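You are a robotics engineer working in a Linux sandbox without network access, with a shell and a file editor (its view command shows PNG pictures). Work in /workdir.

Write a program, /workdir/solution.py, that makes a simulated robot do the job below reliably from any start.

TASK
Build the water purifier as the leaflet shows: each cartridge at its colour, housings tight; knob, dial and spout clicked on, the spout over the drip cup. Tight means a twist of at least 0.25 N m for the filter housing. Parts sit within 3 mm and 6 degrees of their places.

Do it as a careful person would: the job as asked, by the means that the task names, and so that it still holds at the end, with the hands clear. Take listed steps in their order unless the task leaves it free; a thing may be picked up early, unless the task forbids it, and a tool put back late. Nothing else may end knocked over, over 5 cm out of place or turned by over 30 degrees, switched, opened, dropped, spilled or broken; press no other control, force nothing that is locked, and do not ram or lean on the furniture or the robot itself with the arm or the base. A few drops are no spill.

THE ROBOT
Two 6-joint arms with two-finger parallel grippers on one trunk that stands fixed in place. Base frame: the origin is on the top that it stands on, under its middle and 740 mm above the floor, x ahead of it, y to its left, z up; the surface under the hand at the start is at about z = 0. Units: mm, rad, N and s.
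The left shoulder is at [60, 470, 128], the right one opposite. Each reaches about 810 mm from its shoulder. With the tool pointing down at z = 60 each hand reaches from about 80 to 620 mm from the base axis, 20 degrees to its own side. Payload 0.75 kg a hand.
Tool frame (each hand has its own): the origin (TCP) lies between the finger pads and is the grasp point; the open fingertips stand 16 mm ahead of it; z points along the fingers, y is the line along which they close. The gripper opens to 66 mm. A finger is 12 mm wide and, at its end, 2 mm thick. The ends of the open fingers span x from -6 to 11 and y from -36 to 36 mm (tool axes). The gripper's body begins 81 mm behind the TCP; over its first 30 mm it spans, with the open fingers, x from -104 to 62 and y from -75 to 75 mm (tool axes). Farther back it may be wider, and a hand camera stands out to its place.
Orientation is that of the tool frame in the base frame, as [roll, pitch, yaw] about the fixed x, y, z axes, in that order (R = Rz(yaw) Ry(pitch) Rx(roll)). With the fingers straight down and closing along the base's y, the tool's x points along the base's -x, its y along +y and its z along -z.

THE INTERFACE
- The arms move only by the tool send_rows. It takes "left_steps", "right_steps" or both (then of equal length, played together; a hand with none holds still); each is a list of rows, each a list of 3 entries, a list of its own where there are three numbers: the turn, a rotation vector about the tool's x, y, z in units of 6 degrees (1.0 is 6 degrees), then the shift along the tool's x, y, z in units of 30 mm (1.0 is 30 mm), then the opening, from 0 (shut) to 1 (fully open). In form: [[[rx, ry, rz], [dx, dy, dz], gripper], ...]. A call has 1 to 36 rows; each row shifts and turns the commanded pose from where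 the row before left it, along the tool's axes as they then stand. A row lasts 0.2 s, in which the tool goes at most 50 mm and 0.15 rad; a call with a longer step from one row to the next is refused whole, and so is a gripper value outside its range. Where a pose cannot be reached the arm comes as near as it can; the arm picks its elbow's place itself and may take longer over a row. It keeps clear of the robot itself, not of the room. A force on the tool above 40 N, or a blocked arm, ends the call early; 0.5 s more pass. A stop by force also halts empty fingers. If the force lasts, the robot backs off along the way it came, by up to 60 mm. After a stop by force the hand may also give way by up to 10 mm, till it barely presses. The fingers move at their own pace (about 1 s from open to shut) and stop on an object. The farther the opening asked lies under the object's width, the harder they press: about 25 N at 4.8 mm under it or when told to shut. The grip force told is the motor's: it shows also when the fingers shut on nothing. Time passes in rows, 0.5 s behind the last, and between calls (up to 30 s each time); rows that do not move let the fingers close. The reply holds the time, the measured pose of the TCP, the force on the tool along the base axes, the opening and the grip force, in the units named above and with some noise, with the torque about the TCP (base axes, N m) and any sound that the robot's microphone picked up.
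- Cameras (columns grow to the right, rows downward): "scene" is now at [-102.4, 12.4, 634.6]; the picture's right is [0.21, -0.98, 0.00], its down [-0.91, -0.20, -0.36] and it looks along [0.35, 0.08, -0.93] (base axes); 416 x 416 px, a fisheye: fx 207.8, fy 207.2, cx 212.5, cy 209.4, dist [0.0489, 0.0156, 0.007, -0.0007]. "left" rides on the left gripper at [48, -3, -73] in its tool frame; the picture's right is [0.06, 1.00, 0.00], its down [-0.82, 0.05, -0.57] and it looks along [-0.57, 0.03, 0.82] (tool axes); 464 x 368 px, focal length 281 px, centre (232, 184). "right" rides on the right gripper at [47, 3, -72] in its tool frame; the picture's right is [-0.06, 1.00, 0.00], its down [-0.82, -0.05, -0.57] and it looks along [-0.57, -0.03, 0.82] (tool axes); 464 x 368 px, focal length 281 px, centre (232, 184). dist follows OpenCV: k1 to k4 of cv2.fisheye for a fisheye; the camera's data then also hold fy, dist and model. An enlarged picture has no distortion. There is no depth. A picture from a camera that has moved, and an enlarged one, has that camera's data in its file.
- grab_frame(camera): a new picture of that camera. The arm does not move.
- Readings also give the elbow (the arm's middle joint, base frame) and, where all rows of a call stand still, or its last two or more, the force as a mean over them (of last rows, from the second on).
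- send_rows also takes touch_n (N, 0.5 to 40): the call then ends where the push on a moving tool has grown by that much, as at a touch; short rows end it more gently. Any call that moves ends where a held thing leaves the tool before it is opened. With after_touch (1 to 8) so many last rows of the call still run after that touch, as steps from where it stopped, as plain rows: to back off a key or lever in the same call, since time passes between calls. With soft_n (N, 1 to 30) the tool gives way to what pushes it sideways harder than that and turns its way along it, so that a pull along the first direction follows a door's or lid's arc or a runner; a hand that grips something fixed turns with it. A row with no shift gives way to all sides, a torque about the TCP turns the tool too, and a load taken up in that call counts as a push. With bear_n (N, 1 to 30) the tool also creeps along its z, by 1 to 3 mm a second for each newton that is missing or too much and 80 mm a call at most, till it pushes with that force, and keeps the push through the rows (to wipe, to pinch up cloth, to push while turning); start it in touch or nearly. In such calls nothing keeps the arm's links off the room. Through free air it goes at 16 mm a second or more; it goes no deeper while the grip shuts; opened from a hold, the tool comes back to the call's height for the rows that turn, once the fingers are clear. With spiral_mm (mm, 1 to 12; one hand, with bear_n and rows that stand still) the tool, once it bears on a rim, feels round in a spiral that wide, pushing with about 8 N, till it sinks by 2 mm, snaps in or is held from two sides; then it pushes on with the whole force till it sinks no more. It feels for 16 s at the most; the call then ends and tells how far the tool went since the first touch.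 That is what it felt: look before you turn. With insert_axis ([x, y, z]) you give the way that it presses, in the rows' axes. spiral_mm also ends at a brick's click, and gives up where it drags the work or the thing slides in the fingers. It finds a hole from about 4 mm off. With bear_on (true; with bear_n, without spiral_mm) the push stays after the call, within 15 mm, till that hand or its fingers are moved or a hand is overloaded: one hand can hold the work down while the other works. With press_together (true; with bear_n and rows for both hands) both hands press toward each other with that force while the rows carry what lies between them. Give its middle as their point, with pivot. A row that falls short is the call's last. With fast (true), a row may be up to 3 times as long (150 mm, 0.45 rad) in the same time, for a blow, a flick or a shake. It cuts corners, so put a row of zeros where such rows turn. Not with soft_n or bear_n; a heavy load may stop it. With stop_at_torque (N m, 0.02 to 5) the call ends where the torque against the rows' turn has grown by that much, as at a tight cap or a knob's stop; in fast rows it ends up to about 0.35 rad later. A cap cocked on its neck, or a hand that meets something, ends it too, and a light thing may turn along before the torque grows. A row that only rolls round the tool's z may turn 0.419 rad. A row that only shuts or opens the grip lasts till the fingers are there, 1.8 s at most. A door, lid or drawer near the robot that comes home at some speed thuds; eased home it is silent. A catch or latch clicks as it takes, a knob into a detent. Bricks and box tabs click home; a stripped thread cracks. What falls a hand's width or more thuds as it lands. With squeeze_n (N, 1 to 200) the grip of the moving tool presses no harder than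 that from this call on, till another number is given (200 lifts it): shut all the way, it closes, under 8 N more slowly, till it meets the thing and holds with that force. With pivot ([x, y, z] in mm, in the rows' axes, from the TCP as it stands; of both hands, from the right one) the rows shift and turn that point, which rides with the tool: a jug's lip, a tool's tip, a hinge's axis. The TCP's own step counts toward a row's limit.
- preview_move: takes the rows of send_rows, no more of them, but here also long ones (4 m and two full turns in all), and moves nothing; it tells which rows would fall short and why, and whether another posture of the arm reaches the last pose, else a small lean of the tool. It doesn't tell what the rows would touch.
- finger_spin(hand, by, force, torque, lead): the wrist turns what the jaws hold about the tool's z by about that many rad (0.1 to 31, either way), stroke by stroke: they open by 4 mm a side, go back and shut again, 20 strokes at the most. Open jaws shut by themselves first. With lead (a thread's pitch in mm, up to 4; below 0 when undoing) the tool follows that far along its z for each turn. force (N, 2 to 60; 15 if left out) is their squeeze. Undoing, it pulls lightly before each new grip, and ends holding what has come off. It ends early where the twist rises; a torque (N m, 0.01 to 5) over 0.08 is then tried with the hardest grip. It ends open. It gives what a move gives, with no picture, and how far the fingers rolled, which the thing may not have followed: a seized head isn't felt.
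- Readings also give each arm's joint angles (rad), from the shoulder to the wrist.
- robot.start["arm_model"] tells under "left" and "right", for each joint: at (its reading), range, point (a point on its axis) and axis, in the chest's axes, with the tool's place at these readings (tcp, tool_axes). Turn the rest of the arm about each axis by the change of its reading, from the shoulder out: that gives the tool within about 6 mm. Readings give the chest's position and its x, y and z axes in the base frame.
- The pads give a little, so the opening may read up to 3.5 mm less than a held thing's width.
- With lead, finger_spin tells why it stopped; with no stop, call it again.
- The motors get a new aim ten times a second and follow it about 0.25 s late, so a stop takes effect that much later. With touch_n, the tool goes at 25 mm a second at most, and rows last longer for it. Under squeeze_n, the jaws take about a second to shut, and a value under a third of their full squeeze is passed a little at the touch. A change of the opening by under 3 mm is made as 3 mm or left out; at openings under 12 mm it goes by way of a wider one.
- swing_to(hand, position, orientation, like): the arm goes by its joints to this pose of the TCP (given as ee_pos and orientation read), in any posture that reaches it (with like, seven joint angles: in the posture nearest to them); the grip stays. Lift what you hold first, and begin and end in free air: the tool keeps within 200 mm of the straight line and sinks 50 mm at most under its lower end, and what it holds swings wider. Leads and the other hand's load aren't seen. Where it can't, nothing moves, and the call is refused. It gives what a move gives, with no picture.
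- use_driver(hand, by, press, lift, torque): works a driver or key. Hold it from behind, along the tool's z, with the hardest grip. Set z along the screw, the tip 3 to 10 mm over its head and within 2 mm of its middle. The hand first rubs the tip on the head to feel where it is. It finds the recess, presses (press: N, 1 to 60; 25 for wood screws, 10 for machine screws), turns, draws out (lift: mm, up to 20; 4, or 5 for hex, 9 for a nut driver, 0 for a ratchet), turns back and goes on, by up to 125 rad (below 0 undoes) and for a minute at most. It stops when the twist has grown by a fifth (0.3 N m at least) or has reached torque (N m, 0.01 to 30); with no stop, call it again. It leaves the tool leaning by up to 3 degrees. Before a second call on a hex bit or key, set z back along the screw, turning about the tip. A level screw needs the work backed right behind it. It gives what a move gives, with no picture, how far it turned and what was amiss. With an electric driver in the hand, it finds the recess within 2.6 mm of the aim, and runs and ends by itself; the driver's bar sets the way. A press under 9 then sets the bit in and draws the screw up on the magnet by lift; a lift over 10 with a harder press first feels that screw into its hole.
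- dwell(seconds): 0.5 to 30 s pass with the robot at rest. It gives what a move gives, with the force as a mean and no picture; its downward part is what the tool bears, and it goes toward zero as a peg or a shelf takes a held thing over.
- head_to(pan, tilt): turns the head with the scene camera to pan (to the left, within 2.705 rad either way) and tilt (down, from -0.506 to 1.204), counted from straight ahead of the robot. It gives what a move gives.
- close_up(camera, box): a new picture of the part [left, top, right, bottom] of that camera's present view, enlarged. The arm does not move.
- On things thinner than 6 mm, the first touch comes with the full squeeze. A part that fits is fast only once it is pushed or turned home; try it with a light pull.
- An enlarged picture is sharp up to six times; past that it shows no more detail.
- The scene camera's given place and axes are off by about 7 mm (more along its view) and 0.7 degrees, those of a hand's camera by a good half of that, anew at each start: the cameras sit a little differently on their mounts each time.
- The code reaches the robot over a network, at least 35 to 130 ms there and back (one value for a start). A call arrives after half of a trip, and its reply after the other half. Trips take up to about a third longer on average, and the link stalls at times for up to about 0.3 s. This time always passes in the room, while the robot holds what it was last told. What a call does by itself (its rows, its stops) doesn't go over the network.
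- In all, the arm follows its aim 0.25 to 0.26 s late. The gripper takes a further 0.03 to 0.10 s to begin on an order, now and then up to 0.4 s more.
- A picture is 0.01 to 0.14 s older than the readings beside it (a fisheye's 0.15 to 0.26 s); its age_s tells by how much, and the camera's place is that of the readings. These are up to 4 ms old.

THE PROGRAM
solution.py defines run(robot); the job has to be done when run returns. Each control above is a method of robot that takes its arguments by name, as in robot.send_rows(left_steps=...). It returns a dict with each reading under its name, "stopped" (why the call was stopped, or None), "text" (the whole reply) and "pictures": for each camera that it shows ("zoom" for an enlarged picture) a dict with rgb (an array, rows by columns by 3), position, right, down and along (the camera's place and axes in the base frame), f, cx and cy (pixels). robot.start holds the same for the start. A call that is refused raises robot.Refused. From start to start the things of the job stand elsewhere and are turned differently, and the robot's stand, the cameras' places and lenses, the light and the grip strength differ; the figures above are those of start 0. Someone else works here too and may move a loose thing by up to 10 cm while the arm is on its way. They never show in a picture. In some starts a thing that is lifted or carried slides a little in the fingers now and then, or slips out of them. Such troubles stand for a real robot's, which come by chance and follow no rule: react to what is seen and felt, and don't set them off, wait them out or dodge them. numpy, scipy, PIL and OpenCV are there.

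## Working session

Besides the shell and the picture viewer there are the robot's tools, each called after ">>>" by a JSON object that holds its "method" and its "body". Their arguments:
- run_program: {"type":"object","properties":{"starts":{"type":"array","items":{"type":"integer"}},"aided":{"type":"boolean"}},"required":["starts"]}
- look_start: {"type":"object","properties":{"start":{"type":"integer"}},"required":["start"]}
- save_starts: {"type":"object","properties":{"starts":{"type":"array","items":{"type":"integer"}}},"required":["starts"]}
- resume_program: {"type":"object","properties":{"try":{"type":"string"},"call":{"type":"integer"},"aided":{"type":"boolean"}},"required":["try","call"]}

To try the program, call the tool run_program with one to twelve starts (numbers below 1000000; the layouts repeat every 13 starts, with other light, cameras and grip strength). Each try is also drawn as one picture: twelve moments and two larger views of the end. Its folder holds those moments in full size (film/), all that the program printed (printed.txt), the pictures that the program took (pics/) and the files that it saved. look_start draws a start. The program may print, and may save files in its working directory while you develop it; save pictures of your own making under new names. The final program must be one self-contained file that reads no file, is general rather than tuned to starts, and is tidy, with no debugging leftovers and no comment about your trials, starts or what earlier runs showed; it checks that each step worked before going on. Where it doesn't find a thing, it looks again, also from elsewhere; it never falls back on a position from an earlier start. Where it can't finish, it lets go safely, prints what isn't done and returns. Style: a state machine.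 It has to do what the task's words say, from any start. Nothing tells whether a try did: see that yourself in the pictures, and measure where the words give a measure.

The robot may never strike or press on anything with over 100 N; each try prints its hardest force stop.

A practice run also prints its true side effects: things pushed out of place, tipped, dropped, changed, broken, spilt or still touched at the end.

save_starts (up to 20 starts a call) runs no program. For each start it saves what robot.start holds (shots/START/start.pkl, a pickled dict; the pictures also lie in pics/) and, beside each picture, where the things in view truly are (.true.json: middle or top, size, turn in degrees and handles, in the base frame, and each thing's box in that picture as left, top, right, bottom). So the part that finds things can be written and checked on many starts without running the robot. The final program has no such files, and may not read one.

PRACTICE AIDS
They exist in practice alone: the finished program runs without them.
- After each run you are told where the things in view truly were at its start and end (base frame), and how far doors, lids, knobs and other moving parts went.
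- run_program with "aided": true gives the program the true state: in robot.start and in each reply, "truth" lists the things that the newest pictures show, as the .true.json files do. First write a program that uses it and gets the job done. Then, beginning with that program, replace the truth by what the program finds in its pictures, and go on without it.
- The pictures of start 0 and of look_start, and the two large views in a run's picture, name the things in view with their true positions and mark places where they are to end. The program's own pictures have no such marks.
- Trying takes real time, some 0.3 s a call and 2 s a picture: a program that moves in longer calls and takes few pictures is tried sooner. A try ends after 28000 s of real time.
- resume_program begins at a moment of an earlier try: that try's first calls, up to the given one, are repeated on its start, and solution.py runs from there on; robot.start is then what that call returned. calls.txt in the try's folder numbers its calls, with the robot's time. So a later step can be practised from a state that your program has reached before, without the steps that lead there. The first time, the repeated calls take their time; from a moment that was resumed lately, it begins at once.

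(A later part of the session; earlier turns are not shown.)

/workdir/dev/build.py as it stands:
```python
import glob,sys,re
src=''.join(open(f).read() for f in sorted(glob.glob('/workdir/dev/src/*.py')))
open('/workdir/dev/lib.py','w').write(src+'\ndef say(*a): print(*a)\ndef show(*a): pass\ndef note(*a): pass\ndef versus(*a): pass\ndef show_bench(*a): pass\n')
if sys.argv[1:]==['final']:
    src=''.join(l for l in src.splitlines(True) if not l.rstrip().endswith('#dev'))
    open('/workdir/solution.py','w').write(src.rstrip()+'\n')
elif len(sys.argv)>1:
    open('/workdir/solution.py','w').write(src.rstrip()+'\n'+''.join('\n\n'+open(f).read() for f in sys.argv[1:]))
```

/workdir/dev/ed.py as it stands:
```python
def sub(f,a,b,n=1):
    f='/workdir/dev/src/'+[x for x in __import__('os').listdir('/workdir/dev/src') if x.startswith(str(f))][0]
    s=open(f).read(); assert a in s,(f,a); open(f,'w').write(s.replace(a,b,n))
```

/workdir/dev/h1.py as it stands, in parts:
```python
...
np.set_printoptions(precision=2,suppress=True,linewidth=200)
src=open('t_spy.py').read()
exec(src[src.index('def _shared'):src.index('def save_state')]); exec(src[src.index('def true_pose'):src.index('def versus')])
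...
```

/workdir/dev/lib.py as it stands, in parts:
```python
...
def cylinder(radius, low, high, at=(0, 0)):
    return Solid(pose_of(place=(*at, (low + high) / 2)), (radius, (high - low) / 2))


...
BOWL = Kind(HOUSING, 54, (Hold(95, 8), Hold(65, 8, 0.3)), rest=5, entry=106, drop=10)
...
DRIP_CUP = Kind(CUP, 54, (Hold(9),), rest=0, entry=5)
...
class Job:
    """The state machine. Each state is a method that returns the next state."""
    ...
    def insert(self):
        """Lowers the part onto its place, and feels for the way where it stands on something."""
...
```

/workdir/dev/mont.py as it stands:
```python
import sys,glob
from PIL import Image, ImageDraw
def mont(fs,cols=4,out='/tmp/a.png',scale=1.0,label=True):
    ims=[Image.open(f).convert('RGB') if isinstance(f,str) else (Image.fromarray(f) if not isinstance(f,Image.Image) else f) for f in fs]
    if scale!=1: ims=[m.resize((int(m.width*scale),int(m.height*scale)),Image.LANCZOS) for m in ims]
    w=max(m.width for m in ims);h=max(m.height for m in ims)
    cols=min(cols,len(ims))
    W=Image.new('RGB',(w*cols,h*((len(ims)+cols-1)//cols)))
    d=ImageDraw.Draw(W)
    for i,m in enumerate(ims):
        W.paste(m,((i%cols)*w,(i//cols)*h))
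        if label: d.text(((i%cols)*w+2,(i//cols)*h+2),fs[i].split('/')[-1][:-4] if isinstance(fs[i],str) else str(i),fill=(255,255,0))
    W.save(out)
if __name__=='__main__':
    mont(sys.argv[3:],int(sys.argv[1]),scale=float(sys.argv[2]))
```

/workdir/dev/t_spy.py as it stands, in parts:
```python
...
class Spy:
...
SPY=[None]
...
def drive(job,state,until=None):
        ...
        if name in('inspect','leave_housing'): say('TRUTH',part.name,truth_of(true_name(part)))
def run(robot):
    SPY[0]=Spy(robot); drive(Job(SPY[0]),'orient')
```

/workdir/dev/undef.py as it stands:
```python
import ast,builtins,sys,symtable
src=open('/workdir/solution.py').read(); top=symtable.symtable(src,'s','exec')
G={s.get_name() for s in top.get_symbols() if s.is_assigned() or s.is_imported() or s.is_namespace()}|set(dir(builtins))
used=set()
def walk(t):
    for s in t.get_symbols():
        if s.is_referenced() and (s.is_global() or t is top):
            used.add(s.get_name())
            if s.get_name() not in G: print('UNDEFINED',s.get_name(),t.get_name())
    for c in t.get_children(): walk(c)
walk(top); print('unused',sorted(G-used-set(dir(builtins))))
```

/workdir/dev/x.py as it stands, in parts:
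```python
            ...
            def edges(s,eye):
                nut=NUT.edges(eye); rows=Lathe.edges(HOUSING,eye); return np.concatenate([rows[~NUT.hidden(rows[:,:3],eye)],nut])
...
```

```bash
cd /workdir/dev; cat ed.py; cat > e.py <<'E'
from ed import sub
sub(20,'''        nut = self.nut.edges(eye)
        nut[:, 9] *= 0.6
        rows = np.concatenate([super().edges(eye), self.hollow.edges(eye)])
''','''        nut, rows = self.nut.edges(eye), super().edges(eye)
        if np.linalg.norm(eye) < 500:  # from farther off the wall's two edges run into one
            nut[:, 9] *= 0.6
            rows = np.concatenate([rows, self.hollow.edges(eye)])
''')
sub(20,'CLEAR = (-0.45, 0.25), (0.08, 0.45)','CLEAR = (-0.45, 0.25), (0.05, 0.45)')
E
python3 e.py; python3 build.py;  (timeout 560 python3 d1.py 0 3 8 1 2 4  > /tmp/d1a.txt 2>&1 &) ; timeout 560 python3 d1.py 5 6 7 9 10 11 12 > /tmp/d1b.txt 2>&1; sleep 5; cat /tmp/d1a.txt /tmp/d1b.txt | grep -v '^ \|Trace' | cut -c1-220
```

```text
def sub(f,a,b,n=1):
    f='/workdir/dev/src/'+[x for x in __import__('os').listdir('/workdir/dev/src') if x.startswith(str(f))][0]
    s=open(f).read(); assert a in s,(f,a); open(f,'w').write(s.replace(a,b,n))
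0 base0.89 2 leaf [570.  73.] 218 94 90 91 98 98(carbon cartridge e9 a1) 98 81 71 67 89 92 77 94 72 75 t 0 12
3 base0.88 2 leaf [570.  95.] 217 94 92 93 94 98 95 84 72 60 89 93 73 81 71 68 t 0 12
8 base0.90 2 leaf [511.  -1.] 216 93 88 90 99 98(carbon cartridge e9 a1) 96 80 72 67(filter housing 3 e8 a1) 89 89 85 91 76 72 t 0 11
1 base0.86 2 leaf [573.   3.] 218 95 93 92 98 98 96 88 68 57 87 89 83 92 69 58 t 0 11
2 base0.89 2 leaf [503. -29.] 217 95 92 91 98 98 92 84 67 66 86 80 79 83 65 56 t 0 11
4 base0.89 2 leaf [508.  75.] 218 93 93 92 94 98 99 87 73 66 85 90 70 91 75 71 t 0 11
5 base0.89 2 leaf [544.   9.] 217 95 93 94 97 99 93 81 70 70 88 87 73 95 78 69 t 0 12
6 base0.89 2 leaf [555. -60.] 218 94 94 93 95 98 97 76 75 69 87 93 82 76 75 61 t 0 12
7 base0.87 2 leaf [570.  72.] 218 92 92 92 99 98 93 84 79 66 91 92 70 92 71 82 t 0 11
9 base0.86 2 leaf [560. -26.] 218 94 95 93 97 98 97 86 75 67 89 93 62 86 72 53 t 0 11
10 base0.89 2 leaf [555.  84.] 216 90 91 90 98 98 93 81 61 54 89 92 67 84 73 77 t 0 12
11 base0.89 2 leaf [508.  27.] 216 94 94 95 98 98 95 70 69 68 91 89 81 92 77 67 t 0 11
12 base0.85 2 leaf [ 562. -121.] 218 96 94 92 98 98 94 71 62 72 88 94 73 91 75 56 t 0 10
```

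```bash
cd /workdir/dev; python3 - <<'E'
s=open('t_spy.py').read()
s=s[:s.index('def run(robot):')]+'''def run(robot):
    SPY[0]=Spy(robot); job=Job(SPY[0]); k=int(os.getcwd().split('start')[-1])
    if 1000<=k<2000:
        drive(job,'orient',lambda job,name:name=='choose')
        for p in job.bench.parts[:13]:
            p.done=True
            if p.kind in(BOWL,DRIP_CUP): job.bench.fixtures.insert(0,cylinder(29,0,144 if p.kind is BOWL else 51,(job.bench.base@p.seat)[:2,3]))
        return drive(job,'choose')
    drive(job,'orient')
'''
open('t_spy.py','w').write(s)
E
python3 build.py t_spy.py; python3 undef.py; ls STOP
```

```text
unused ['io', 'load_state', 'run', 'sys', 'wrap']
ls: cannot access 'STOP': No such file or directory
```

>>> {"method": "run_program", "body": {"starts": [1001,1002,1003,1004,1005,1009], "aided": true}}

```text
start 1001: the program ran to its end; ended at 994 s after 587 calls; force stops 5, the hardest at 44 N; side effects: none; picture: runs/036_start1001/film.png
truly, at the start (base frame, mm): purifier base middle [273.0, 33.0, 28.0], turned 156.0 degrees; sealing ring middle [377.0, 315.0, 17.0], turned -79.0 degrees; sediment cartridge middle [318.0, -372.0, 48.0], turned -26.0 degrees; sealing ring middle [360.0, 403.0, 17.0], turned -79.0 degrees; carbon cartridge middle [261.0, -470.0, 48.0], turned -103.0 degrees; sealing ring middle [343.0, 492.0, 17.0], turned -79.0 degrees; membrane cartridge middle [395.0, -259.0, 48.0], turned 60.0 degrees; spout collar middle [248.0, 264.0, 5.0], turned -68.0 degrees; drip cup middle [196.0, -228.0, 11.0], turned 112.0 degrees; drip grille middle [494.0, 448.0, 5.0], turned -50.0 degrees; filter housing middle [464.0, -160.0, 29.0], turned -14.0 degrees; filter housing middle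 [493.0, -298.0, 57.0], turned -85.0 degrees; filter housing middle [445.0, -403.0, 29.0], turned -160.0 degrees; swan-neck spout middle [313.0, -147.0, 73.0], turned -104.0 degrees; flow knob middle [80.0, -260.0, 10.0], turned 38.0 degrees; month dial middle [193.0, -303.0, 7.0], turned 97.0 degrees
truly, at the end (base frame, mm): purifier base middle [273.0, 33.0, 28.0], turned 156.0 degrees; sealing ring middle [377.0, 315.0, 17.0], turned -79.0 degrees; sediment cartridge middle [318.0, -372.0, 48.0], turned -26.0 degrees; sealing ring middle [360.0, 403.0, 17.0], turned -79.0 degrees; carbon cartridge middle [261.0, -470.0, 48.0], turned -103.0 degrees; sealing ring middle [343.0, 492.0, 17.0], turned -79.0 degrees; membrane cartridge middle [395.0, -259.0, 48.0], turned 60.0 degrees; spout collar middle [143.0, 54.0, 31.0], turned 61.0 degrees; drip cup middle [196.0, -228.0, 11.0], turned 112.0 degrees; drip grille middle [494.0, 448.0, 5.0], turned -50.0 degrees; filter housing middle [464.0, -160.0, 29.0], turned -14.0 degrees; filter housing middle [493.0, -298.0, 57.0], turned -85.0 degrees; filter housing middle [445.0, -403.0, 29.0], turned -160.0 degrees; swan-neck spout middle [170.0, 69.0, 39.0], turned -23.0 degrees; flow knob middle [80.0, -260.0, 10.0], turned 38.0 degrees; month dial middle [193.0, -303.0, 7.0], turned 97.0 degrees
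setback: the right hand has not seen enough to be calibrated
setback: the right hand has not seen enough to be calibrated
setback: the right hand has not seen enough to be calibrated
setback: the right hand has not seen enough to be calibrated
setback: the right hand has not seen enough to be calibrated
setback: the right hand has not seen enough to be calibrated
setback: the right hand has not seen enough to be calibrated
setback: the right hand has not seen enough to be calibrated
setback: the right hand has not seen enough to be calibrated
setback: the right hand has not seen enough to be calibrated
not done: sealing ring 1, sealing ring 2, sealing ring 3, sediment cartridge, carbon cartridge, membrane cartridge, filter housing 2, filter housing 1, filter housing 3, month dial, flow knob, drip cup, drip grille, spout collar, spout
setback: the spout has not clicked on
setback: the spout has not clicked on
setback: the spout has not clicked on
setback: the spout has not clicked on
setback: the spout has not clicked on
setback: the spout has not clicked on
setback: the spout has slid in the fingers
setback: there is no place to set the spout down
setback: there is no place to set the spout down
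setback: there is no place to set the spout down
setback: there is no place to set the spout down
setback: there is no place to set the spout down
not done: spout

start 1002: the program ran to its end; ended at 254 s after 178 calls; force stops 0; side effects: none; picture: runs/036_start1002/film.png
truly, at the start (base frame, mm): purifier base middle [243.0, -8.0, 28.0], turned 87.0 degrees; sealing ring middle [394.0, 171.0, 17.0], turned -93.0 degrees; sediment cartridge middle [325.0, -387.0, 48.0], turned -77.0 degrees; sealing ring middle [399.0, 260.0, 17.0], turned -93.0 degrees; carbon cartridge middle [311.0, -448.0, 48.0], turned -93.0 degrees; sealing ring middle [404.0, 350.0, 17.0], turned -93.0 degrees; membrane cartridge middle [344.0, -317.0, 48.0], turned 93.0 degrees; spout collar middle [487.0, -50.0, 5.0], turned 112.0 degrees; drip cup middle [196.0, -439.0, 11.0], turned 104.0 degrees; drip grille middle [504.0, 209.0, 5.0], turned -167.0 degrees; filter housing middle [457.0, -195.0, 29.0], turned 67.0 degrees; filter housing middle [453.0, -311.0, 29.0], turned 4.0 degrees; filter housing middle [415.0, -480.0, 29.0], turned 157.0 degrees; swan-neck spout middle [291.0, -237.0, 73.0], turned -80.0 degrees; flow knob middle [476.0, -382.0, 10.0], turned 127.0 degrees; month dial middle [126.0, -290.0, 7.0], turned 80.0 degrees
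truly, at the end (base frame, mm): purifier base middle [241.0, -3.0, 28.0], turned 88.0 degrees; sealing ring middle [394.0, 171.0, 17.0], turned -93.0 degrees; sediment cartridge middle [325.0, -387.0, 48.0], turned -77.0 degrees; sealing ring middle [399.0, 260.0, 17.0], turned -93.0 degrees; carbon cartridge middle [311.0, -448.0, 48.0], turned -93.0 degrees; sealing ring middle [404.0, 350.0, 17.0], turned -93.0 degrees; membrane cartridge middle [344.0, -317.0, 48.0], turned 93.0 degrees; spout collar middle [213.0, 126.0, 31.0], turned 96.0 degrees; drip cup middle [196.0, -439.0, 11.0], turned 104.0 degrees; drip grille middle [504.0, 209.0, 5.0], turned -167.0 degrees; filter housing middle [457.0, -195.0, 29.0], turned 67.0 degrees; filter housing middle [453.0, -311.0, 29.0], turned 4.0 degrees; filter housing middle [415.0, -480.0, 29.0], turned 157.0 degrees; swan-neck spout middle [244.0, 123.0, 99.0], turned 86.0 degrees; flow knob middle [476.0, -382.0, 10.0], turned 127.0 degrees; month dial middle [126.0, -290.0, 7.0], turned 80.0 degrees
setback: the base is not to be seen
setback: the base has been shifted
the purifier is built

start 1003: the program ran to its end; ended at 414 s after 301 calls; force stops 0; side effects: none; picture: runs/036_start1003/film.png
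truly, at the start (base frame, mm): purifier base middle [301.0, -6.0, 28.0], turned -94.0 degrees; sealing ring middle [339.0, 240.0, 17.0], turned -92.0 degrees; sediment cartridge middle [306.0, -378.0, 48.0], turned -127.0 degrees; sealing ring middle [343.0, 330.0, 17.0], turned -92.0 degrees; carbon cartridge middle [278.0, -508.0, 48.0], turned -112.0 degrees; sealing ring middle [346.0, 419.0, 17.0], turned -92.0 degrees; membrane cartridge middle [378.0, -318.0, 48.0], turned 9.0 degrees; spout collar middle [437.0, 26.0, 5.0], turned 36.0 degrees; drip cup middle [158.0, -49.0, 11.0], turned -156.0 degrees; drip grille middle [160.0, 108.0, 5.0], turned -17.0 degrees; filter housing middle [368.0, -227.0, 57.0], turned -88.0 degrees; filter housing middle [486.0, -342.0, 29.0], turned 0.0 degrees; filter housing middle [524.0, -465.0, 29.0], turned 176.0 degrees; swan-neck spout middle [210.0, -223.0, 73.0], turned -97.0 degrees; flow knob middle [335.0, -463.0, 10.0], turned -86.0 degrees; month dial middle [85.0, -239.0, 7.0], turned -165.0 degrees
truly, at the end (base frame, mm): purifier base middle [301.0, -6.0, 28.0], turned -94.0 degrees; sealing ring middle [339.0, 240.0, 17.0], turned -92.0 degrees; sediment cartridge middle [306.0, -378.0, 48.0], turned -127.0 degrees; sealing ring middle [343.0, 330.0, 17.0], turned -92.0 degrees; carbon cartridge middle [278.0, -508.0, 48.0], turned -112.0 degrees; sealing ring middle [346.0, 419.0, 17.0], turned -92.0 degrees; membrane cartridge middle [378.0, -318.0, 48.0], turned 9.0 degrees; spout collar middle [326.0, -135.0, 31.0], turned 65.0 degrees; drip cup middle [158.0, -49.0, 11.0], turned -156.0 degrees; drip grille middle [160.0, 108.0, 5.0], turned -17.0 degrees; filter housing middle [368.0, -227.0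, 57.0], turned -88.0 degrees; filter housing middle [486.0, -342.0, 29.0], turned 0.0 degrees; filter housing middle [524.0, -465.0, 29.0], turned 176.0 degrees; swan-neck spout middle [329.0, -161.0, 32.0], turned 93.0 degrees; flow knob middle [335.0, -463.0, 10.0], turned -86.0 degrees; month dial middle [85.0, -239.0, 7.0], turned -165.0 degrees
setback: the spout has not clicked on
setback: the spout has slid in the fingers
setback: the spout has not clicked on
setback: the spout has not clicked on
setback: the spout has not clicked on
setback: the spout has not clicked on
setback: the spout has not clicked on
setback: the spout has slid in the fingers
setback: the spout has not clicked on
setback: the spout has not clicked on
setback: the spout has not clicked on
not done: spout

start 1004: the program ran to its end; ended at 177 s after 123 calls; force stops 0; side effects: none; picture: runs/036_start1004/film.png
truly, at the start (base frame, mm): purifier base middle [274.0, 54.0, 28.0], turned 13.0 degrees; sealing ring middle [379.0, 265.0, 17.0], turned -90.0 degrees; sediment cartridge middle [352.0, -361.0, 48.0], turned 20.0 degrees; sealing ring middle [379.0, 355.0, 17.0], turned -90.0 degrees; carbon cartridge middle [291.0, -442.0, 48.0], turned -13.0 degrees; sealing ring middle [379.0, 445.0, 17.0], turned -90.0 degrees; membrane cartridge middle [299.0, -238.0, 48.0], turned -74.0 degrees; spout collar middle [483.0, 302.0, 5.0], turned -143.0 degrees; drip cup middle [582.0, -276.0, 11.0], turned 93.0 degrees; drip grille middle [171.0, 277.0, 5.0], turned -36.0 degrees; filter housing middle [476.0, -173.0, 29.0], turned -42.0 degrees; filter housing middle [423.0, -277.0, 57.0], turned -80.0 degrees; filter housing middle [454.0, -461.0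, 29.0], turned -131.0 degrees; swan-neck spout middle [329.0, -147.0, 73.0], turned -103.0 degrees; flow knob middle [502.0, 19.0, 10.0], turned -160.0 degrees; month dial middle [127.0, -276.0, 7.0], turned 83.0 degrees
truly, at the end (base frame, mm): purifier base middle [274.0, 54.0, 28.0], turned 13.0 degrees; sealing ring middle [379.0, 265.0, 17.0], turned -90.0 degrees; sediment cartridge middle [352.0, -361.0, 48.0], turned 20.0 degrees; sealing ring middle [379.0, 355.0, 17.0], turned -90.0 degrees; carbon cartridge middle [291.0, -442.0, 48.0], turned -13.0 degrees; sealing ring middle [379.0, 445.0, 17.0], turned -90.0 degrees; membrane cartridge middle [299.0, -238.0, 48.0], turned -74.0 degrees; spout collar middle [390.0, 115.0, 31.0], turned -46.0 degrees; drip cup middle [582.0, -276.0, 11.0], turned 93.0 degrees; drip grille middle [171.0, 277.0, 5.0], turned -36.0 degrees; filter housing middle [476.0, -173.0, 29.0], turned -42.0 degrees; filter housing middle [423.0, -277.0, 57.0], turned -80.0 degrees; filter housing middle [454.0, -461.0, 29.0], turned -131.0 degrees; swan-neck spout middle [325.0, -149.0, 77.0], turned -104.0 degrees; flow knob middle [502.0, 19.0, 10.0], turned -160.0 degrees; month dial middle [127.0, -276.0, 7.0], turned 83.0 degrees
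setback: there is no place to set the spout down
setback: there is no place to set the spout down
setback: there is no place to set the spout down
setback: there is no place to set the spout down
setback: there is no place to set the spout down
setback: there is no place to set the spout down
setback: there is no place to set the spout down
setback: there is no place to set the spout down
setback: there is no place to set the spout down
setback: there is no place to set the spout down
setback: there is no place to set the spout down
setback: there is no place to set the spout down
not done: spout

start 1005: the program ran to its end; ended at 424 s after 268 calls; force stops 0; side effects: none; picture: runs/036_start1005/film.png
truly, at the start (base frame, mm): purifier base middle [368.0, -38.0, 28.0], turned -89.0 degrees; sealing ring middle [353.0, 227.0, 17.0], turned -79.0 degrees; sediment cartridge middle [333.0, -438.0, 48.0], turned -56.0 degrees; sealing ring middle [336.0, 315.0, 17.0], turned -79.0 degrees; carbon cartridge middle [370.0, -507.0, 48.0], turned -167.0 degrees; sealing ring middle [319.0, 404.0, 17.0], turned -79.0 degrees; membrane cartridge middle [347.0, -369.0, 48.0], turned -92.0 degrees; spout collar middle [227.0, 102.0, 5.0], turned 127.0 degrees; drip cup middle [171.0, -83.0, 11.0], turned 148.0 degrees; drip grille middle [448.0, 306.0, 5.0], turned 99.0 degrees; filter housing middle [582.0, -209.0, 29.0], turned -19.0 degrees; filter housing middle [448.0, -290.0, 29.0], turned -119.0 degrees; filter housing middle [478.0, -428.0, 57.0], turned -86.0 degrees; swan-neck spout middle [270.0, -289.0, 73.0], turned -93.0 degrees; flow knob middle [243.0, -137.0, 10.0], turned 95.0 degrees; month dial middle [134.0, -207.0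, 7.0], turned 164.0 degrees
truly, at the end (base frame, mm): purifier base middle [368.0, -38.0, 28.0], turned -89.0 degrees; sealing ring middle [353.0, 227.0, 17.0], turned -79.0 degrees; sediment cartridge middle [333.0, -438.0, 48.0], turned -56.0 degrees; sealing ring middle [336.0, 315.0, 17.0], turned -79.0 degrees; carbon cartridge middle [370.0, -507.0, 48.0], turned -167.0 degrees; sealing ring middle [319.0, 404.0, 17.0], turned -79.0 degrees; membrane cartridge middle [347.0, -369.0, 48.0], turned -92.0 degrees; spout collar middle [405.0, -163.0, 31.0], turned 115.0 degrees; drip cup middle [171.0, -83.0, 11.0], turned 148.0 degrees; drip grille middle [448.0, 306.0, 5.0], turned 99.0 degrees; filter housing middle [582.0, -209.0, 29.0], turned -19.0 degrees; filter housing middle [448.0, -290.0, 29.0], turned -119.0 degrees; filter housing middle [478.0, -428.0, 57.0], turned -86.0 degrees; swan-neck spout middle [329.0, -200.0, 20.0], turned 94.0 degrees; flow knob middle [243.0, -137.0, 10.0], turned 95.0 degrees; month dial middle [134.0, -207.0, 7.0], turned 164.0 degrees
setback: the spout has slid in the fingers
setback: the spout has not clicked on
setback: the spout has not clicked on
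setback: the spout has not clicked on
setback: the spout has not clicked on
setback: the spout has not clicked on
setback: the spout has slid in the fingers
setback: the spout has not clicked on
setback: the spout has not clicked on
setback: the spout has not clicked on
setback: the spout has not clicked on
not done: spout

start 1009: the program ran to its end; ended at 138 s after 135 calls; force stops 0; side effects: none; picture: runs/036_start1009/film.png
truly, at the start (base frame, mm): purifier base middle [265.0, 42.0, 28.0], turned -179.0 degrees; sealing ring middle [303.0, 270.0, 17.0], turned -61.0 degrees; sediment cartridge middle [181.0, -259.0, 48.0], turned -74.0 degrees; sealing ring middle [259.0, 348.0, 17.0], turned -61.0 degrees; carbon cartridge middle [310.0, -446.0, 48.0], turned 37.0 degrees; sealing ring middle [215.0, 427.0, 17.0], turned -61.0 degrees; membrane cartridge middle [257.0, -288.0, 48.0], turned -115.0 degrees; spout collar middle [217.0, 168.0, 5.0], turned -49.0 degrees; drip cup middle [215.0, -374.0, 11.0], turned 154.0 degrees; drip grille middle [396.0, 353.0, 5.0], turned -85.0 degrees; filter housing middle [383.0, -158.0, 29.0], turned -57.0 degrees; filter housing middle [429.0, -303.0, 29.0], turned 160.0 degrees; filter housing middle [444.0, -401.0, 57.0], turned -96.0 degrees; swan-neck spout middle [251.0, -159.0, 73.0], turned -117.0 degrees; flow knob middle [281.0, -84.0, 10.0], turned 46.0 degrees; month dial middle [127.0, -136.0, 7.0], turned 40.0 degrees
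truly, at the end (base frame, mm): purifier base middle [265.0, 42.0, 28.0], turned -179.0 degrees; sealing ring middle [303.0, 270.0, 17.0], turned -61.0 degrees; sediment cartridge middle [181.0, -259.0, 48.0], turned -74.0 degrees; sealing ring middle [259.0, 348.0, 17.0], turned -61.0 degrees; carbon cartridge middle [310.0, -446.0, 48.0], turned 37.0 degrees; sealing ring middle [215.0, 427.0, 17.0], turned -61.0 degrees; membrane cartridge middle [257.0, -288.0, 48.0], turned -115.0 degrees; spout collar middle [217.0, 168.0, 5.0], turned -49.0 degrees; drip cup middle [215.0, -374.0, 11.0], turned 154.0 degrees; drip grille middle [396.0, 353.0, 5.0], turned -85.0 degrees; filter housing middle [383.0, -158.0, 29.0], turned -57.0 degrees; filter housing middle [429.0, -303.0, 29.0], turned 160.0 degrees; filter housing middle [444.0, -401.0, 57.0], turned -96.0 degrees; swan-neck spout middle [251.0, -159.0, 73.0], turned -117.0 degrees; flow knob middle [281.0, -84.0, 10.0], turned 46.0 degrees; month dial middle [127.0, -136.0, 7.0], turned 40.0 degrees
setback: no hand can bring the spout collar to its place
setback: no hand can bring the spout collar to its place
setback: no hand can bring the spout collar to its place
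setback: no hand can bring the spout collar to its place
setback: no hand can bring the spout collar to its place
setback: no hand can bring the spout collar to its place
setback: no hand can bring the spout collar to its place
setback: no hand can bring the spout collar to its place
setback: no hand can bring the spout collar to its place
setback: no hand can bring the spout collar to its place
setback: no hand can bring the spout collar to its place
not done: spout collar, spout
```

```bash
cd /workdir/runs; for k in 1002; do grep -v 'seek\|search\|^left\|^right' 036_start$k/log.txt | cut -c1-230 | tail -52; done; echo; grep -v 'seek\|search\|^left\|^right' 036_start1003/log.txt | cut -c1-230 | sed -n '28,80p'
```

```text
grasp err 0.6 opening 9.8 force 22.8 shift [0.42 0.18 0.1 ]
-- 113 lift 173 real 109
grip 0.73/0.77 vis 0.70 [ 0.01 -0.41 -0.89 -0.71  0.9  -0.13] opening 9.8 truth [-1.3 -0.8 -2.3  2.8  4. ] before [-0.8  0.6 -2.8  3.1  4. ]
-- 115 bring 176 real 114
-- 116 align 182 real 123
grip 0.66/0.71 vis 0.70 [ 0.77  1.98  1.33 -0.73 -0.16 -2.68] opening 9.8 truth [-1.3  0.5  1.1  2.3  2. ] before [-2.3  1.  -0.7  0.3  2. ]
base found 0.67 vis 0.05 [ 0.01  0.02 -0.09 -1.17 -1.51 -0.16] sd [0.33 0.47 0.58]
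-- 118 insert 182 real 125
centred 0.8 [ 0.21  0.18 15.23]
down to 5 [-0.35 -1.37  7.41] [-3.7, -9.8, -3.8]
down to 5 [0.69 1.05 7.78] [-1.6, -3.9, -1.5]
down to 1 [ 0.02 -0.67  0.07] [-1.4, -5.1, -2.7]
-- 126 release 193 real 141
-- 128 inspect 196 real 145
sight spout found 0.76/0.78 vis 0.70 [-0.3  -1.25  0.69  1.29 -4.03 -4.8 ] truth [-1.1 -8.7 -1.3  1.3  5. ]
TRUTH spout [161.  34.] z[32.0, 164.0] tilt 5 yaw 90 base [243.0, -8.0, 28.0] 87.0
-- 129 survey 196 real 146
head base 0.85 0.94 [ 0.01  0.05 -0.05 -0.15  0.06  0.27]
-- 138 plan 202 real 158
PLAN spout left merit 1.84 seat leans 16 16 from [219.47 115.02  34.34] truth [-1.1 -8.7 -1.3  1.3  5. ]
-- 138 approach 202 real 158
-- 140 locate 211 real 165
sight spout found 0.82/0.85 vis 0.86 [ 0.08 -0.17  1.47 -0.17  7.57 -0.03] truth [-2.3 -1.2 -1.3  1.4  5. ]
-- 141 grasp 211 real 166
grasp err 0.4 opening 9.8 force 23.3 shift [-0.87 -1.42  1.28]
-- 146 lift 219 real 174
grip 0.84/0.87 vis 0.31 [ 1.13 -1.31 -1.    0.39 -0.89 -0.67] opening 9.8 truth [-7.2  1.7  1.5  2.8  4. ] before [-7.5  1.6 -0.1  1.3  4. ]
-- 148 bring 221 real 178
-- 149 align 226 real 183
grip 0.85/0.93 vis 0.31 [-0.73  1.52 -0.15 -1.33  1.12  0.01] opening 9.8 truth [-8.3  6.4  0.4  1.7  4. ] before [-9.4  5.3  1.7  0.2  4. ]
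base found 0.31 vis 0.17 [ 0.06 -0.03  0.24  0.96  3.42 -0.44] sd [0.38 0.32 0.62]
head base 0.88 0.92 [ 0.15 -0.19  0.98 -2.38  5.99  0.5 ]
TROUBLE align the base has been shifted
-- 159 withdraw 226 real 193
grip 0.80/0.83 vis 0.25 [ 0.02  1.09  0.08 -0.8   0.04 -0.69] opening 9.8 truth [-4.3 -0.6  0.5  2.7  4. ] before [-5.  -0.5  0.7  1.7  4. ]
-- 161 bring 229 real 195
-- 162 align 231 real 198
grip 0.82/0.86 vis 0.26 [-0.17 -0.78 -0.19  0.16  0.15  1.05] opening 9.8 truth [-5.3  0.3  0.2  1.1  1. ] before [-5.  -0.   0.7  0.4  1. ]
base found 0.83 vis 0.21 [-0.01 -0.    0.17 -1.87  0.06  0.73] sd [0.22 0.21 0.48]
-- 164 insert 231 real 199
centred 0.3 [-0.2   0.26 19.01]
down to 8 [0.25 0.36 7.5 ] [-1.5, 2.5, -2.3]
down to 4 [ 0.46 -0.41  3.19] [-0.2, -0.2, -2.6]
-- 172 click 243 real 212
   ! 173 None ['heard: snap']
press 25 None [ -0.46  -2.99 -14.56] [-1.5, 2.0, -1.5] ['snap']
-- 174 release 246 real 216
-- 176 inspect 249 real 218
sight spout found 0.74/0.77 vis 0.90 [ 1.49  2.25  1.8   0.99  1.77 -6.  ] truth [-1.   1.3 -6.8  2.7  0. ]
TRUTH spout [126.   1.] z[36.0, 161.0] tilt 0 yaw -2 base [241.0, -3.0, 28.0] 88.0
-- 177 choose 249 real 219
-- 177 finish 249 real 219

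-- 92 inspect 154 real 87
sight spout collar found 0.90/0.90 vis 0.51 [-0.06 -0.02 -0.01  0.26  0.16  0.39] truth [ 2.4 -0.2  1.1  0.1  0. ]
TRUTH spout collar [127.  34.] z[26.0, 36.0] tilt 0 yaw 160 base [301.0, -6.0, 28.0] -94.0
-- 94 choose 154 real 89
-- 94 survey 154 real 89
head base 0.87 0.94 [-0.11 -0.03 -0.08 -0.15 -0.1   0.24]
-- 103 plan 160 real 104
PLAN spout right merit 2.11 seat leans 3 0 from [ 247.86 -224.01   12.06] truth [ 3.  -0.7 -0.3  3.3  4. ]
-- 103 approach 160 real 104
-- 105 locate 167 real 110
sight spout found 0.78/0.81 vis 0.70 [ 0.13  0.13  0.52  3.07 -0.31 -3.53] truth [ 6.2 -1.5 -3.7  3.1  4. ]
-- 106 grasp 167 real 110
grasp err 0.3 opening 9.6 force 32.5 shift [ 0.32 -0.7   0.07]
-- 109 lift 174 real 117
grip 0.81/0.84 vis 0.67 [ -1.22 -14.84   0.17   4.39  -1.31  24.51] opening 9.6 truth [  7.3  -1.4 -36.   18.    3. ] before [ 5.7 -0.2 -4.   3.2  3. ]
-- 111 bring 176 real 121
-- 112 align 179 real 125
grip 0.64/0.62 vis 0.65 [ 0.13  2.06  0.47 -2.2   0.18  0.38] opening 9.6 truth [ -3.1  -0.8 -35.1   2.   14. ] before [ -3.9  -1.1 -35.7   0.2  14. ]
base found 0.92 vis 0.44 [-0.02 -0.06  0.05  1.03 -0.22  1.24] sd [0.16 0.15 0.44]
-- 114 insert 179 real 127
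centred 0.9 [ 0.38 -0.25 18.21]
down to 8 [0.98 0.76 7.88] [6.2, 6.5, 1.2]
down to 4 [0.04 1.04 5.01] [1.5, 1.8, -1.2]
-- 124 click 191 real 144
press 25 None [ 11.34   4.05 -15.99] [3.9, 3.1, 2.5] []
press 30 None [ 14.69   4.65 -50.01] [0.4, -0.8, -0.6] []
TROUBLE click the spout has not clicked on
-- 128 withdraw 197 real 154
grip 0.58/0.62 vis 0.82 [  0.56  21.59  -1.26 -10.45   1.07  15.03] opening 9.6 truth [ -5.8   2.9 -57.2  18.7  39. ] before [ -2.2   2.6 -57.1   4.5  39. ]
-- 131 bring 201 real 161
-- 132 align 204 real 163
grip 0.66/0.70 vis 0.79 [ 0.76 15.61  1.09 -2.99 -0.51 19.9 ] opening 9.6 truth [  5.2  -2.1 -66.5  16.   21. ] before [ 11.6  -2.5 -56.4   0.4  21. ]
TROUBLE align the spout has slid in the fingers
-- 133 withdraw 204 real 164
grip 0.66/0.69 vis 0.70 [ 0.32  2.11  1.03 -0.41  0.01 -1.41] opening 9.6 truth [  3.3  -1.4 -64.6  18.1  21. ] before [  5.2  -2.1 -67.4  16.   21. ]
-- 135 bring 205 real 166
-- 136 align 208 real 170
grip 0.70/0.74 vis 0.74 [-0.04 -1.29 -0.26 -2.45  0.18 -2.15] opening 9.6 truth [ 25.6  -2.3 -58.    1.    3. ] before [ 22.9  -2.2 -60.6   0.3   3. ]
base found 1.00 vis 0.00 [-0.    0.    0.   -0.12  0.01 -0.02] sd [0.63 1.19 0.68]
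head base 0.88 0.94 [-0.09 -0.04 -0.05 -0.12 -0.08  0.23]
-- 146 insert 208 real 179
centred 0.7 [ 0.3   0.01 19.68]
down to 8 [ 0.31 -0.34  5.86] [-1.0, 0.9, -1.5]
down to 4 [0.74 1.48 4.04] [1.7, 2.9, 0.2]
-- 150 click 217 real 190
press 25 None [  2.42   2.2  -36.48] [0.7, 1.1, -1.5] []
press 30 None [ 20.85  11.85 -56.02] [-0.5, -0.9, 0.8] []
TROUBLE click the spout has not clicked on
-- 154 withdraw 223 real 198
grip 0.38/0.40 vis 0.73 [  0.11 -16.69   0.12  24.95  -0.26  -4.75] opening 9.6 truth [ 23.9   2.4 -72.3  19.9  12. ] before [ 29.7   1.8 -64.    5.1  12. ]
-- 157 bring 228 real 205
-- 158 align 230 real 207
grip 0.35/0.34 vis 0.78 [ 0.51 -1.26 -1.72 -0.29  1.94  1.59] opening 9.6 truth [ 27.9  -3.4 -67.5   1.7  15. ] before [ 25.5  -3.6 -65.9   0.3  15. ]
```

```bash
cd /workdir/runs; ls 036_start1003/v*.jpg | sed -n '8,22p' | xargs -n1 basename | tr '\n' ' '; cd ..; python3 dev/mont.py 3 1 runs/036_start1003/v0106_sight.jpg runs/036_start1003/v0111_grip.jpg runs/036_start1003/v0113_grip.jpg runs/036_start1002/v0115_grip.jpg runs/036_start1002/v0148_grip.jpg runs/036_start1002/v0177_sight.jpg
```

```text
v0106_sight.jpg v0111_grip.jpg v0113_grip.jpg v0114_base.jpg v0131_grip.jpg v0133_grip.jpg v0135_grip.jpg v0137_grip.jpg v0138_base.jpg v0157_grip.jpg v0159_grip.jpg v0160_base.jpg v0178_grip.jpg v0180_grip.jpg v0181_base.jpg 
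```

View /tmp/a.png

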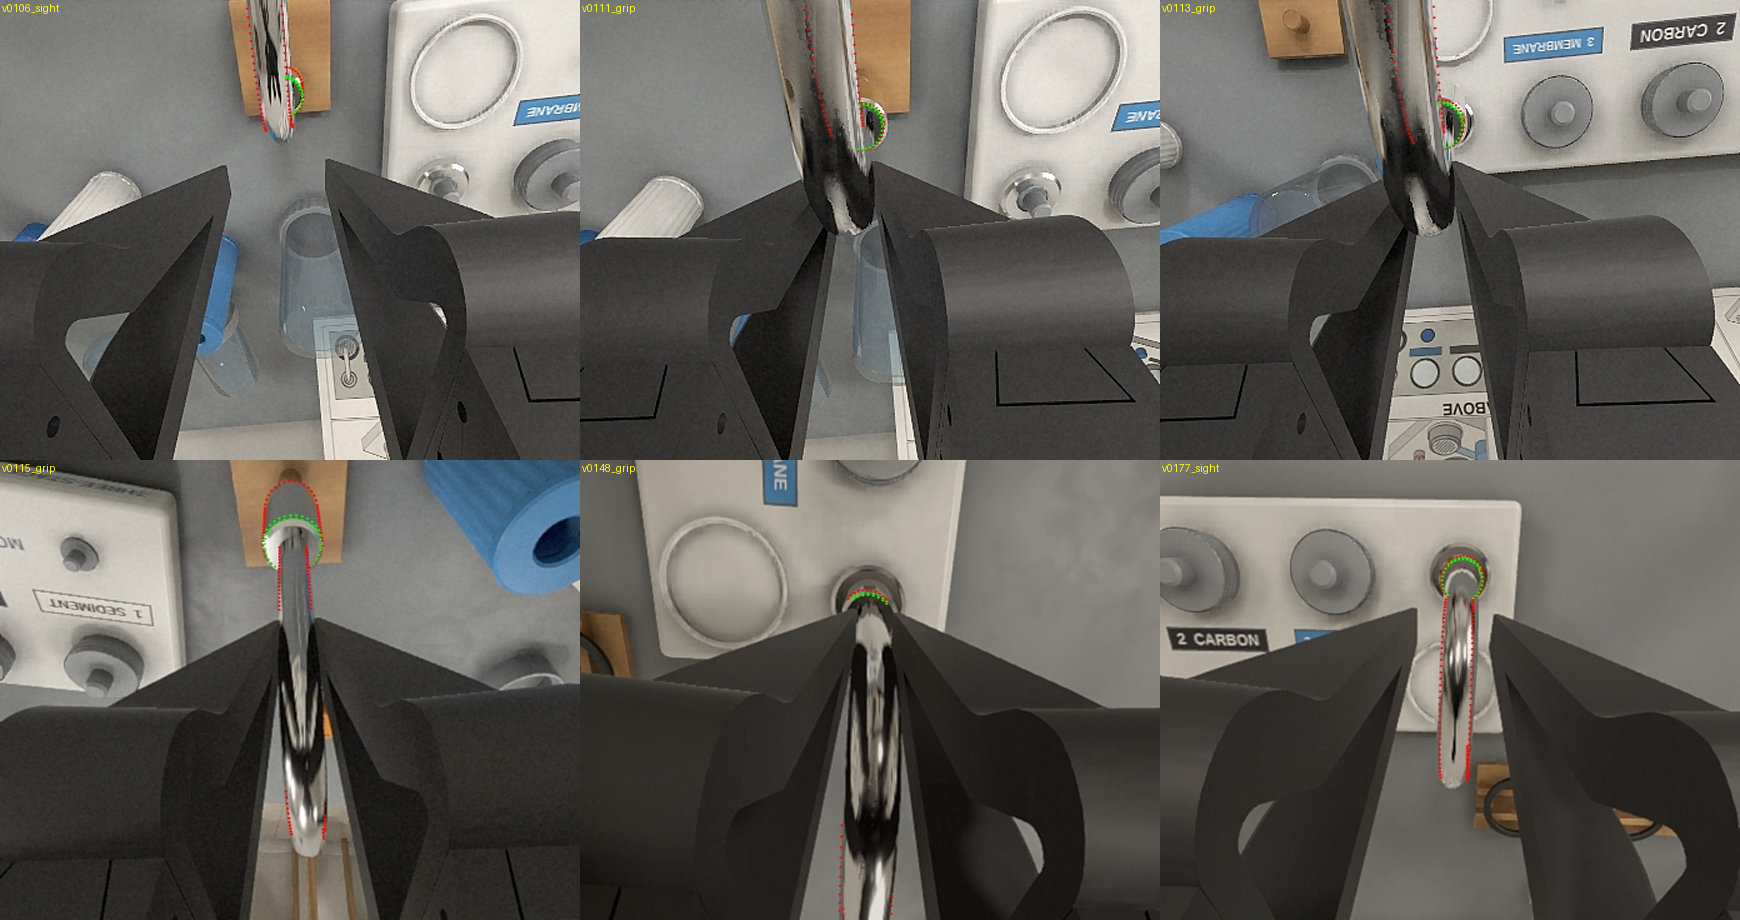

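```bash
cd /workdir/runs; f() { grep -v 'search\|^left\|^right\|^--\|^head' 036_start$1/log.txt | awk '/PLAN spout [lr]/{p=1} p' | cut -c1-200 | head -$2; echo; }; grep -B1 'grip 0.81/0.84' 036_start1003/log.txt | head -1; f 1004 9; f 1005 24; f 1001 16; grep -v 'search\|^--' 036_start1001/log.txt | head -24 | cut -c1-170; grep 'BENCH\|PLAN' 036_start1009/log.txt | head -3
```

```text
   seek 0.48 0.71 0.68 0.70 0.71 0.75 0.84 0.63 0.73 0.80 0.79
PLAN spout right merit 0.82 seat leans 47 43 from [ 361.8 -157.2   11.9] truth [ 1.5  1.3 -0.7  3.6  4. ]
   seek 0.75 0.76 0.77 0.77 0.74 0.75 0.76 0.75 0.76 0.75
sight spout found 0.75/0.77 vis 0.65 [-1.72  0.23 -2.23  2.47 -5.1   3.44] truth [ 4.6 -0.6  2.6  4.4  4. ]
grasp err 0.9 opening 7.6 force 31.3 shift [1.29 1.01 0.77]
   seek 0.47 0.42 0.58 0.42 0.39 0.56 0.54 0.47 0.42 0.60 0.60
grip 0.61/0.60 vis 0.50 [ -0.04 -15.62   3.59  14.76  -0.25  12.83] opening 7.6 truth [ 12.1   2.1 -25.9  19.5   3. ] before [6.4 2.2 3.2 4.2 3. ]
TROUBLE bring there is no place to set the spout down
   seek 0.59 0.53 0.52 0.52 0.42 0.52 0.52 0.53 0.53 0.55 0.52
grip 0.59/0.59 vis 0.52 [ 0.11  0.95  0.56 -0.44 -0.47 -0.6 ] opening 7.6 truth [ 10.6   2.2 -24.6  18.3   3. ] before [ 11.5   1.8 -25.9  19.3   3. ]

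PLAN spout right merit 2.13 seat leans 3 0 from [ 296.64 -289.39   12.41] truth [0.2 1.2 0.2 3.  4. ]
   seek 0.71 0.80 0.79 0.73 0.80 0.83 0.53 0.80 0.62 0.76
sight spout found 0.78/0.83 vis 0.70 [-1.02 -0.01  1.98 -0.73 -0.05 -1.14] truth [-0.6  1.  -1.   3.4  4. ]
grasp err 1.0 opening 9.6 force 25.1 shift [-0.08  0.99 -0.03]
   seek 0.88 0.58 0.61 0.71 0.80 0.63 0.71 0.71 0.58 0.76 0.73
grip 0.86/0.88 vis 0.50 [-1.22  0.36 -0.44  0.47  1.3  -1.99] opening 9.6 truth [-1.6  1.9  1.3  2.6  4. ] before [-1.   0.6 -0.8  3.2  4. ]
   seek 0.75 0.64 0.72 0.66 0.75 0.87 0.81 0.74 0.90 0.89 0.88
grip 0.86/0.90 vis 0.51 [  1.41   8.63  -0.36 -19.85  -1.35  21.58] opening 9.6 truth [ 17.1  -1.4 -16.4   9.    1. ] before [-1.6  1.1  0.2  0.2  1. ]
TROUBLE align the spout has slid in the fingers
   seek 0.86 0.67 0.63 0.61 0.69 0.58 0.69 0.66 0.68 0.68 0.69
grip 0.84/0.86 vis 0.55 [ 0.13  1.09  0.25  1.36 -0.27 -0.37] opening 9.6 truth [ 15.   -0.9 -15.3   9.6   1. ] before [ 16.9  -0.7 -15.9   8.5   1. ]
   seek 0.79 0.50 0.46 0.48 0.75 0.45 0.47 0.47 0.48 0.54 0.55
grip 0.77/0.79 vis 0.57 [-0.18 -0.37  0.03  0.1   0.06 -0.48] opening 9.6 truth [ 17.3  -0.6 -12.6   0.5  11. ] before [ 17.3  -0.8 -13.    0.1  11. ]
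base found 0.81 vis 0.18 [ 0.02 -0.07 -0.08  0.47  0.64  1.04] sd [0.32 0.2  0.48]
centred 0.3 [ 0.02  0.14 19.26]
down to 8 [ 0.4  -1.48  8.9 ] [1.6, 2.2, 0.1]
down to 4 [-0.1  -0.63  5.26] [-1.5, -1.3, -1.9]
press 25 None [ 8.42  7.05 -9.16] [-2.7, -3.1, -0.1] []
press 30 None [ 23.49   9.   -21.25] [-2.4, -3.5, -1.2] []
TROUBLE click the spout has not clicked on
   seek 0.32 0.43 0.39 0.42 0.44 0.37 0.41 0.46 0.44 0.39 0.37
grip 0.43/0.46 vis 0.56 [-0.12  6.28  0.31  7.09 -0.39  7.05] opening 9.6 truth [ 17.7   3.2 -44.5   4.    5. ] before [ 26.    2.9 -37.    5.3   5. ]
   seek 0.23 0.34 0.36 0.39 0.34 0.32 0.37 0.38 0.38 0.37 0.35
grip 0.37/0.39 vis 0.67 [  0.41 -16.32   0.33  23.61   0.08   2.51] opening 9.6 truth [  9.2   1.6 -55.5  16.4   6. ] before [ 20.3   1.4 -43.7   0.1   6. ]

PLAN spout right merit 0.89 (array([138.73,  54.54]), np.float64(64.34716037858021)) leans 23 24 from [ 342.52 -152.83   11.79] truth [-1.5 -0.4 -0.7  3.5  4. ]
   seek 0.68 0.70 0.69 0.70 0.69 0.68 0.69 0.82 0.64 0.69
sight spout found 0.82/0.82 vis 0.50 [-0.18  0.29 -0.55  6.52  0.01  3.86] truth [5.5 0.1 3.3 3.3 4. ]
grasp err 0.5 opening 9.6 force 33.0 shift [-0.51 -0.57  0.56]
   seek 0.70 0.71 0.69 0.60 0.72 0.64 0.68 0.68 0.76 0.63 0.69
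grip 0.69/0.70 vis 0.45 [ 0.21  0.94  0.28 -3.53  1.56  1.3 ] opening 9.6 truth [ 1.3 -1.1  4.4  4.3  4. ] before [ 4.5 -0.3  4.5  3.3  4. ]
   seek 0.80 0.76 0.84 0.50 0.83 0.61 0.43 0.83 0.84 0.45 0.45
grip 0.78/0.80 vis 0.45 [-1.14 -2.01  0.25 -0.66  0.09  2.59] opening 9.6 truth [ 0.2 -1.4  2.9  2.1  3. ] before [ 1.  -4.5  5.3  0.3  3. ]
base found 0.87 vis 0.24 [-0.16 -0.    0.05  0.3  -1.42 -0.76] sd [0.19 0.19 0.5 ]
centred 0.7 [ 0.38 -0.02 16.53]
down to 5 [-1.66  0.85  1.73] [1.0, 4.2, -0.6]
down to 1 [-1.07  0.57  1.53] [-3.4, -7.6, -3.9]
   seek 0.72 0.72 0.70 0.70 0.75 0.67 0.71 0.67 0.62 0.66
sight spout found 0.74/0.75 vis 0.73 [ -0.18   1.42   3.81  -0.28   5.57 -10.36] truth [-1.   1.  -7.8  1.5  5. ]
TRUTH spout [127.  -0.] z[32.0, 164.0] tilt 5 yaw 0 base [273.0, 33.0, 28.0] 156.0
PLAN spout left merit 1.00 seat leans 44 43 from [138.75  58.69  28.17] truth [-1.   1.  -7.8  1.5  5. ]

base [270.18  27.12  12.15] 156.0326311933793 0.8762965483656161 1.000000000001401
head base 0.81 1.00 [-0.89 -1.97 -0.38  5.13  0.43  4.28]
left True 1 [ 0.78  0.32  0.21 -5.53  3.   -0.29] [ 0.34  0.17 -0.49 -5.04 -8.15  5.83] [270.37  37.74] 156.1702922211856
left True 2 [ 1.16  0.3   0.3  -6.12  2.86  0.47] [ 0.56  0.38 -0.4  -5.13 -7.95  5.63] [270.36  38.22] 156.24842085742642
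left True 3 [ 1.21  0.34  0.26 -6.27  2.82  0.52] [ 0.73  0.47 -0.37 -5.18 -7.82  5.54] [270.54  37.77] 156.2380221002955
left True 4 [ 1.31  0.48  0.34 -6.14  2.7   0.59] [ 0.69  0.28 -0.45 -5.05 -7.94  5.51] [269.86  37.33] 156.29202102471493
left True 5 [ 1.4   0.52  0.29 -6.12  2.75  0.77] [ 0.75  0.31 -0.43 -5.07 -7.89  5.49] [269.52  37.21] 156.32670884603985
left True 6 [ 1.39  0.56  0.26 -6.14  2.78  0.72] [ 0.73  0.33 -0.46 -5.09 -7.92  5.48] [269.61  37.23] 156.32066100594622
right True 1 [ 2.54  0.34  0.16 -5.48 -2.32 -7.43] [ 0.14 -0.03 -0.1   4.57  3.76  0.6 ] [270.16  36.29] 156.2714494460327
right True 2 [ 2.07  0.29  0.12 -4.9  -1.94 -8.36] [ 0.5  -0.46  0.11  4.81  4.18  0.93] [270.81  36.14] 156.37865223542002
right True 3 [ 2.15  0.19  0.13 -5.   -1.86 -8.14] [ 0.43 -0.48  0.07  4.83  4.1   0.93] [270.61  36.1 ] 156.35011297787915
TROUBLE calibrate the right hand has not seen enough to be calibrated
base [269.75  35.5   -2.08] 156.41212023399743 0.8914387280483238 1.000000000001407
head base 0.89 1.00 [ 0.14  0.67  0.02 -0.58  0.04 -1.07]
left True 1 [ 0.83  0.3   0.17 -5.71  3.23 -0.21] [ 0.38  0.24 -0.57 -5.14 -8.17  5.79] [270.73  37.84] 156.24486244907862
left True 2 [ 1.19  0.34  0.27 -6.31  2.92  0.5 ] [ 0.63  0.51 -0.46 -5.26 -7.94  5.55] [270.9   38.08] 156.30504433206718
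left True 3 [ 1.19  0.34  0.27 -6.33  2.82  0.48] [ 0.74  0.58 -0.45 -5.29 -7.86  5.48] [270.98  37.57] 156.2907355537293
left True 4 [ 1.22  0.5   0.28 -6.2   2.74  0.45] [ 0.71  0.41 -0.5  -5.16 -7.95  5.45] [270.5   37.18] 156.32014242562903
left True 5 [ 1.31  0.53  0.21 -6.16  2.82  0.65] [ 0.77  0.41 -0.48 -5.17 -7.89  5.47] [270.13  37.04] 156.35622378887413
left True 6 [ 1.34  0.55  0.24 -6.2   2.77  0.67] [ 0.74  0.41 -0.5  -5.18 -7.93  5.46] [270.14  37.05] 156.36096788327575
right True 1 [ 2.37  0.32  0.15 -5.34 -2.36 -7.62] [ 0.13 -0.05 -0.12  4.58  3.73  0.57] [270.64  36.24] 156.31195250064133
right True 2 [ 2.02  0.27  0.07 -4.91 -1.96 -8.41] [ 0.48 -0.48  0.08  4.8   4.14  0.93] [271.26  36.17] 156.40832118686205
right True 3 [ 2.16  0.21  0.02 -5.05 -1.79 -8.05] [ 0.45 -0.51  0.05  4.83  4.09  0.95] [270.9   36.12] 156.35800354089048
TROUBLE calibrate the right hand has not seen enough to be calibrated
```

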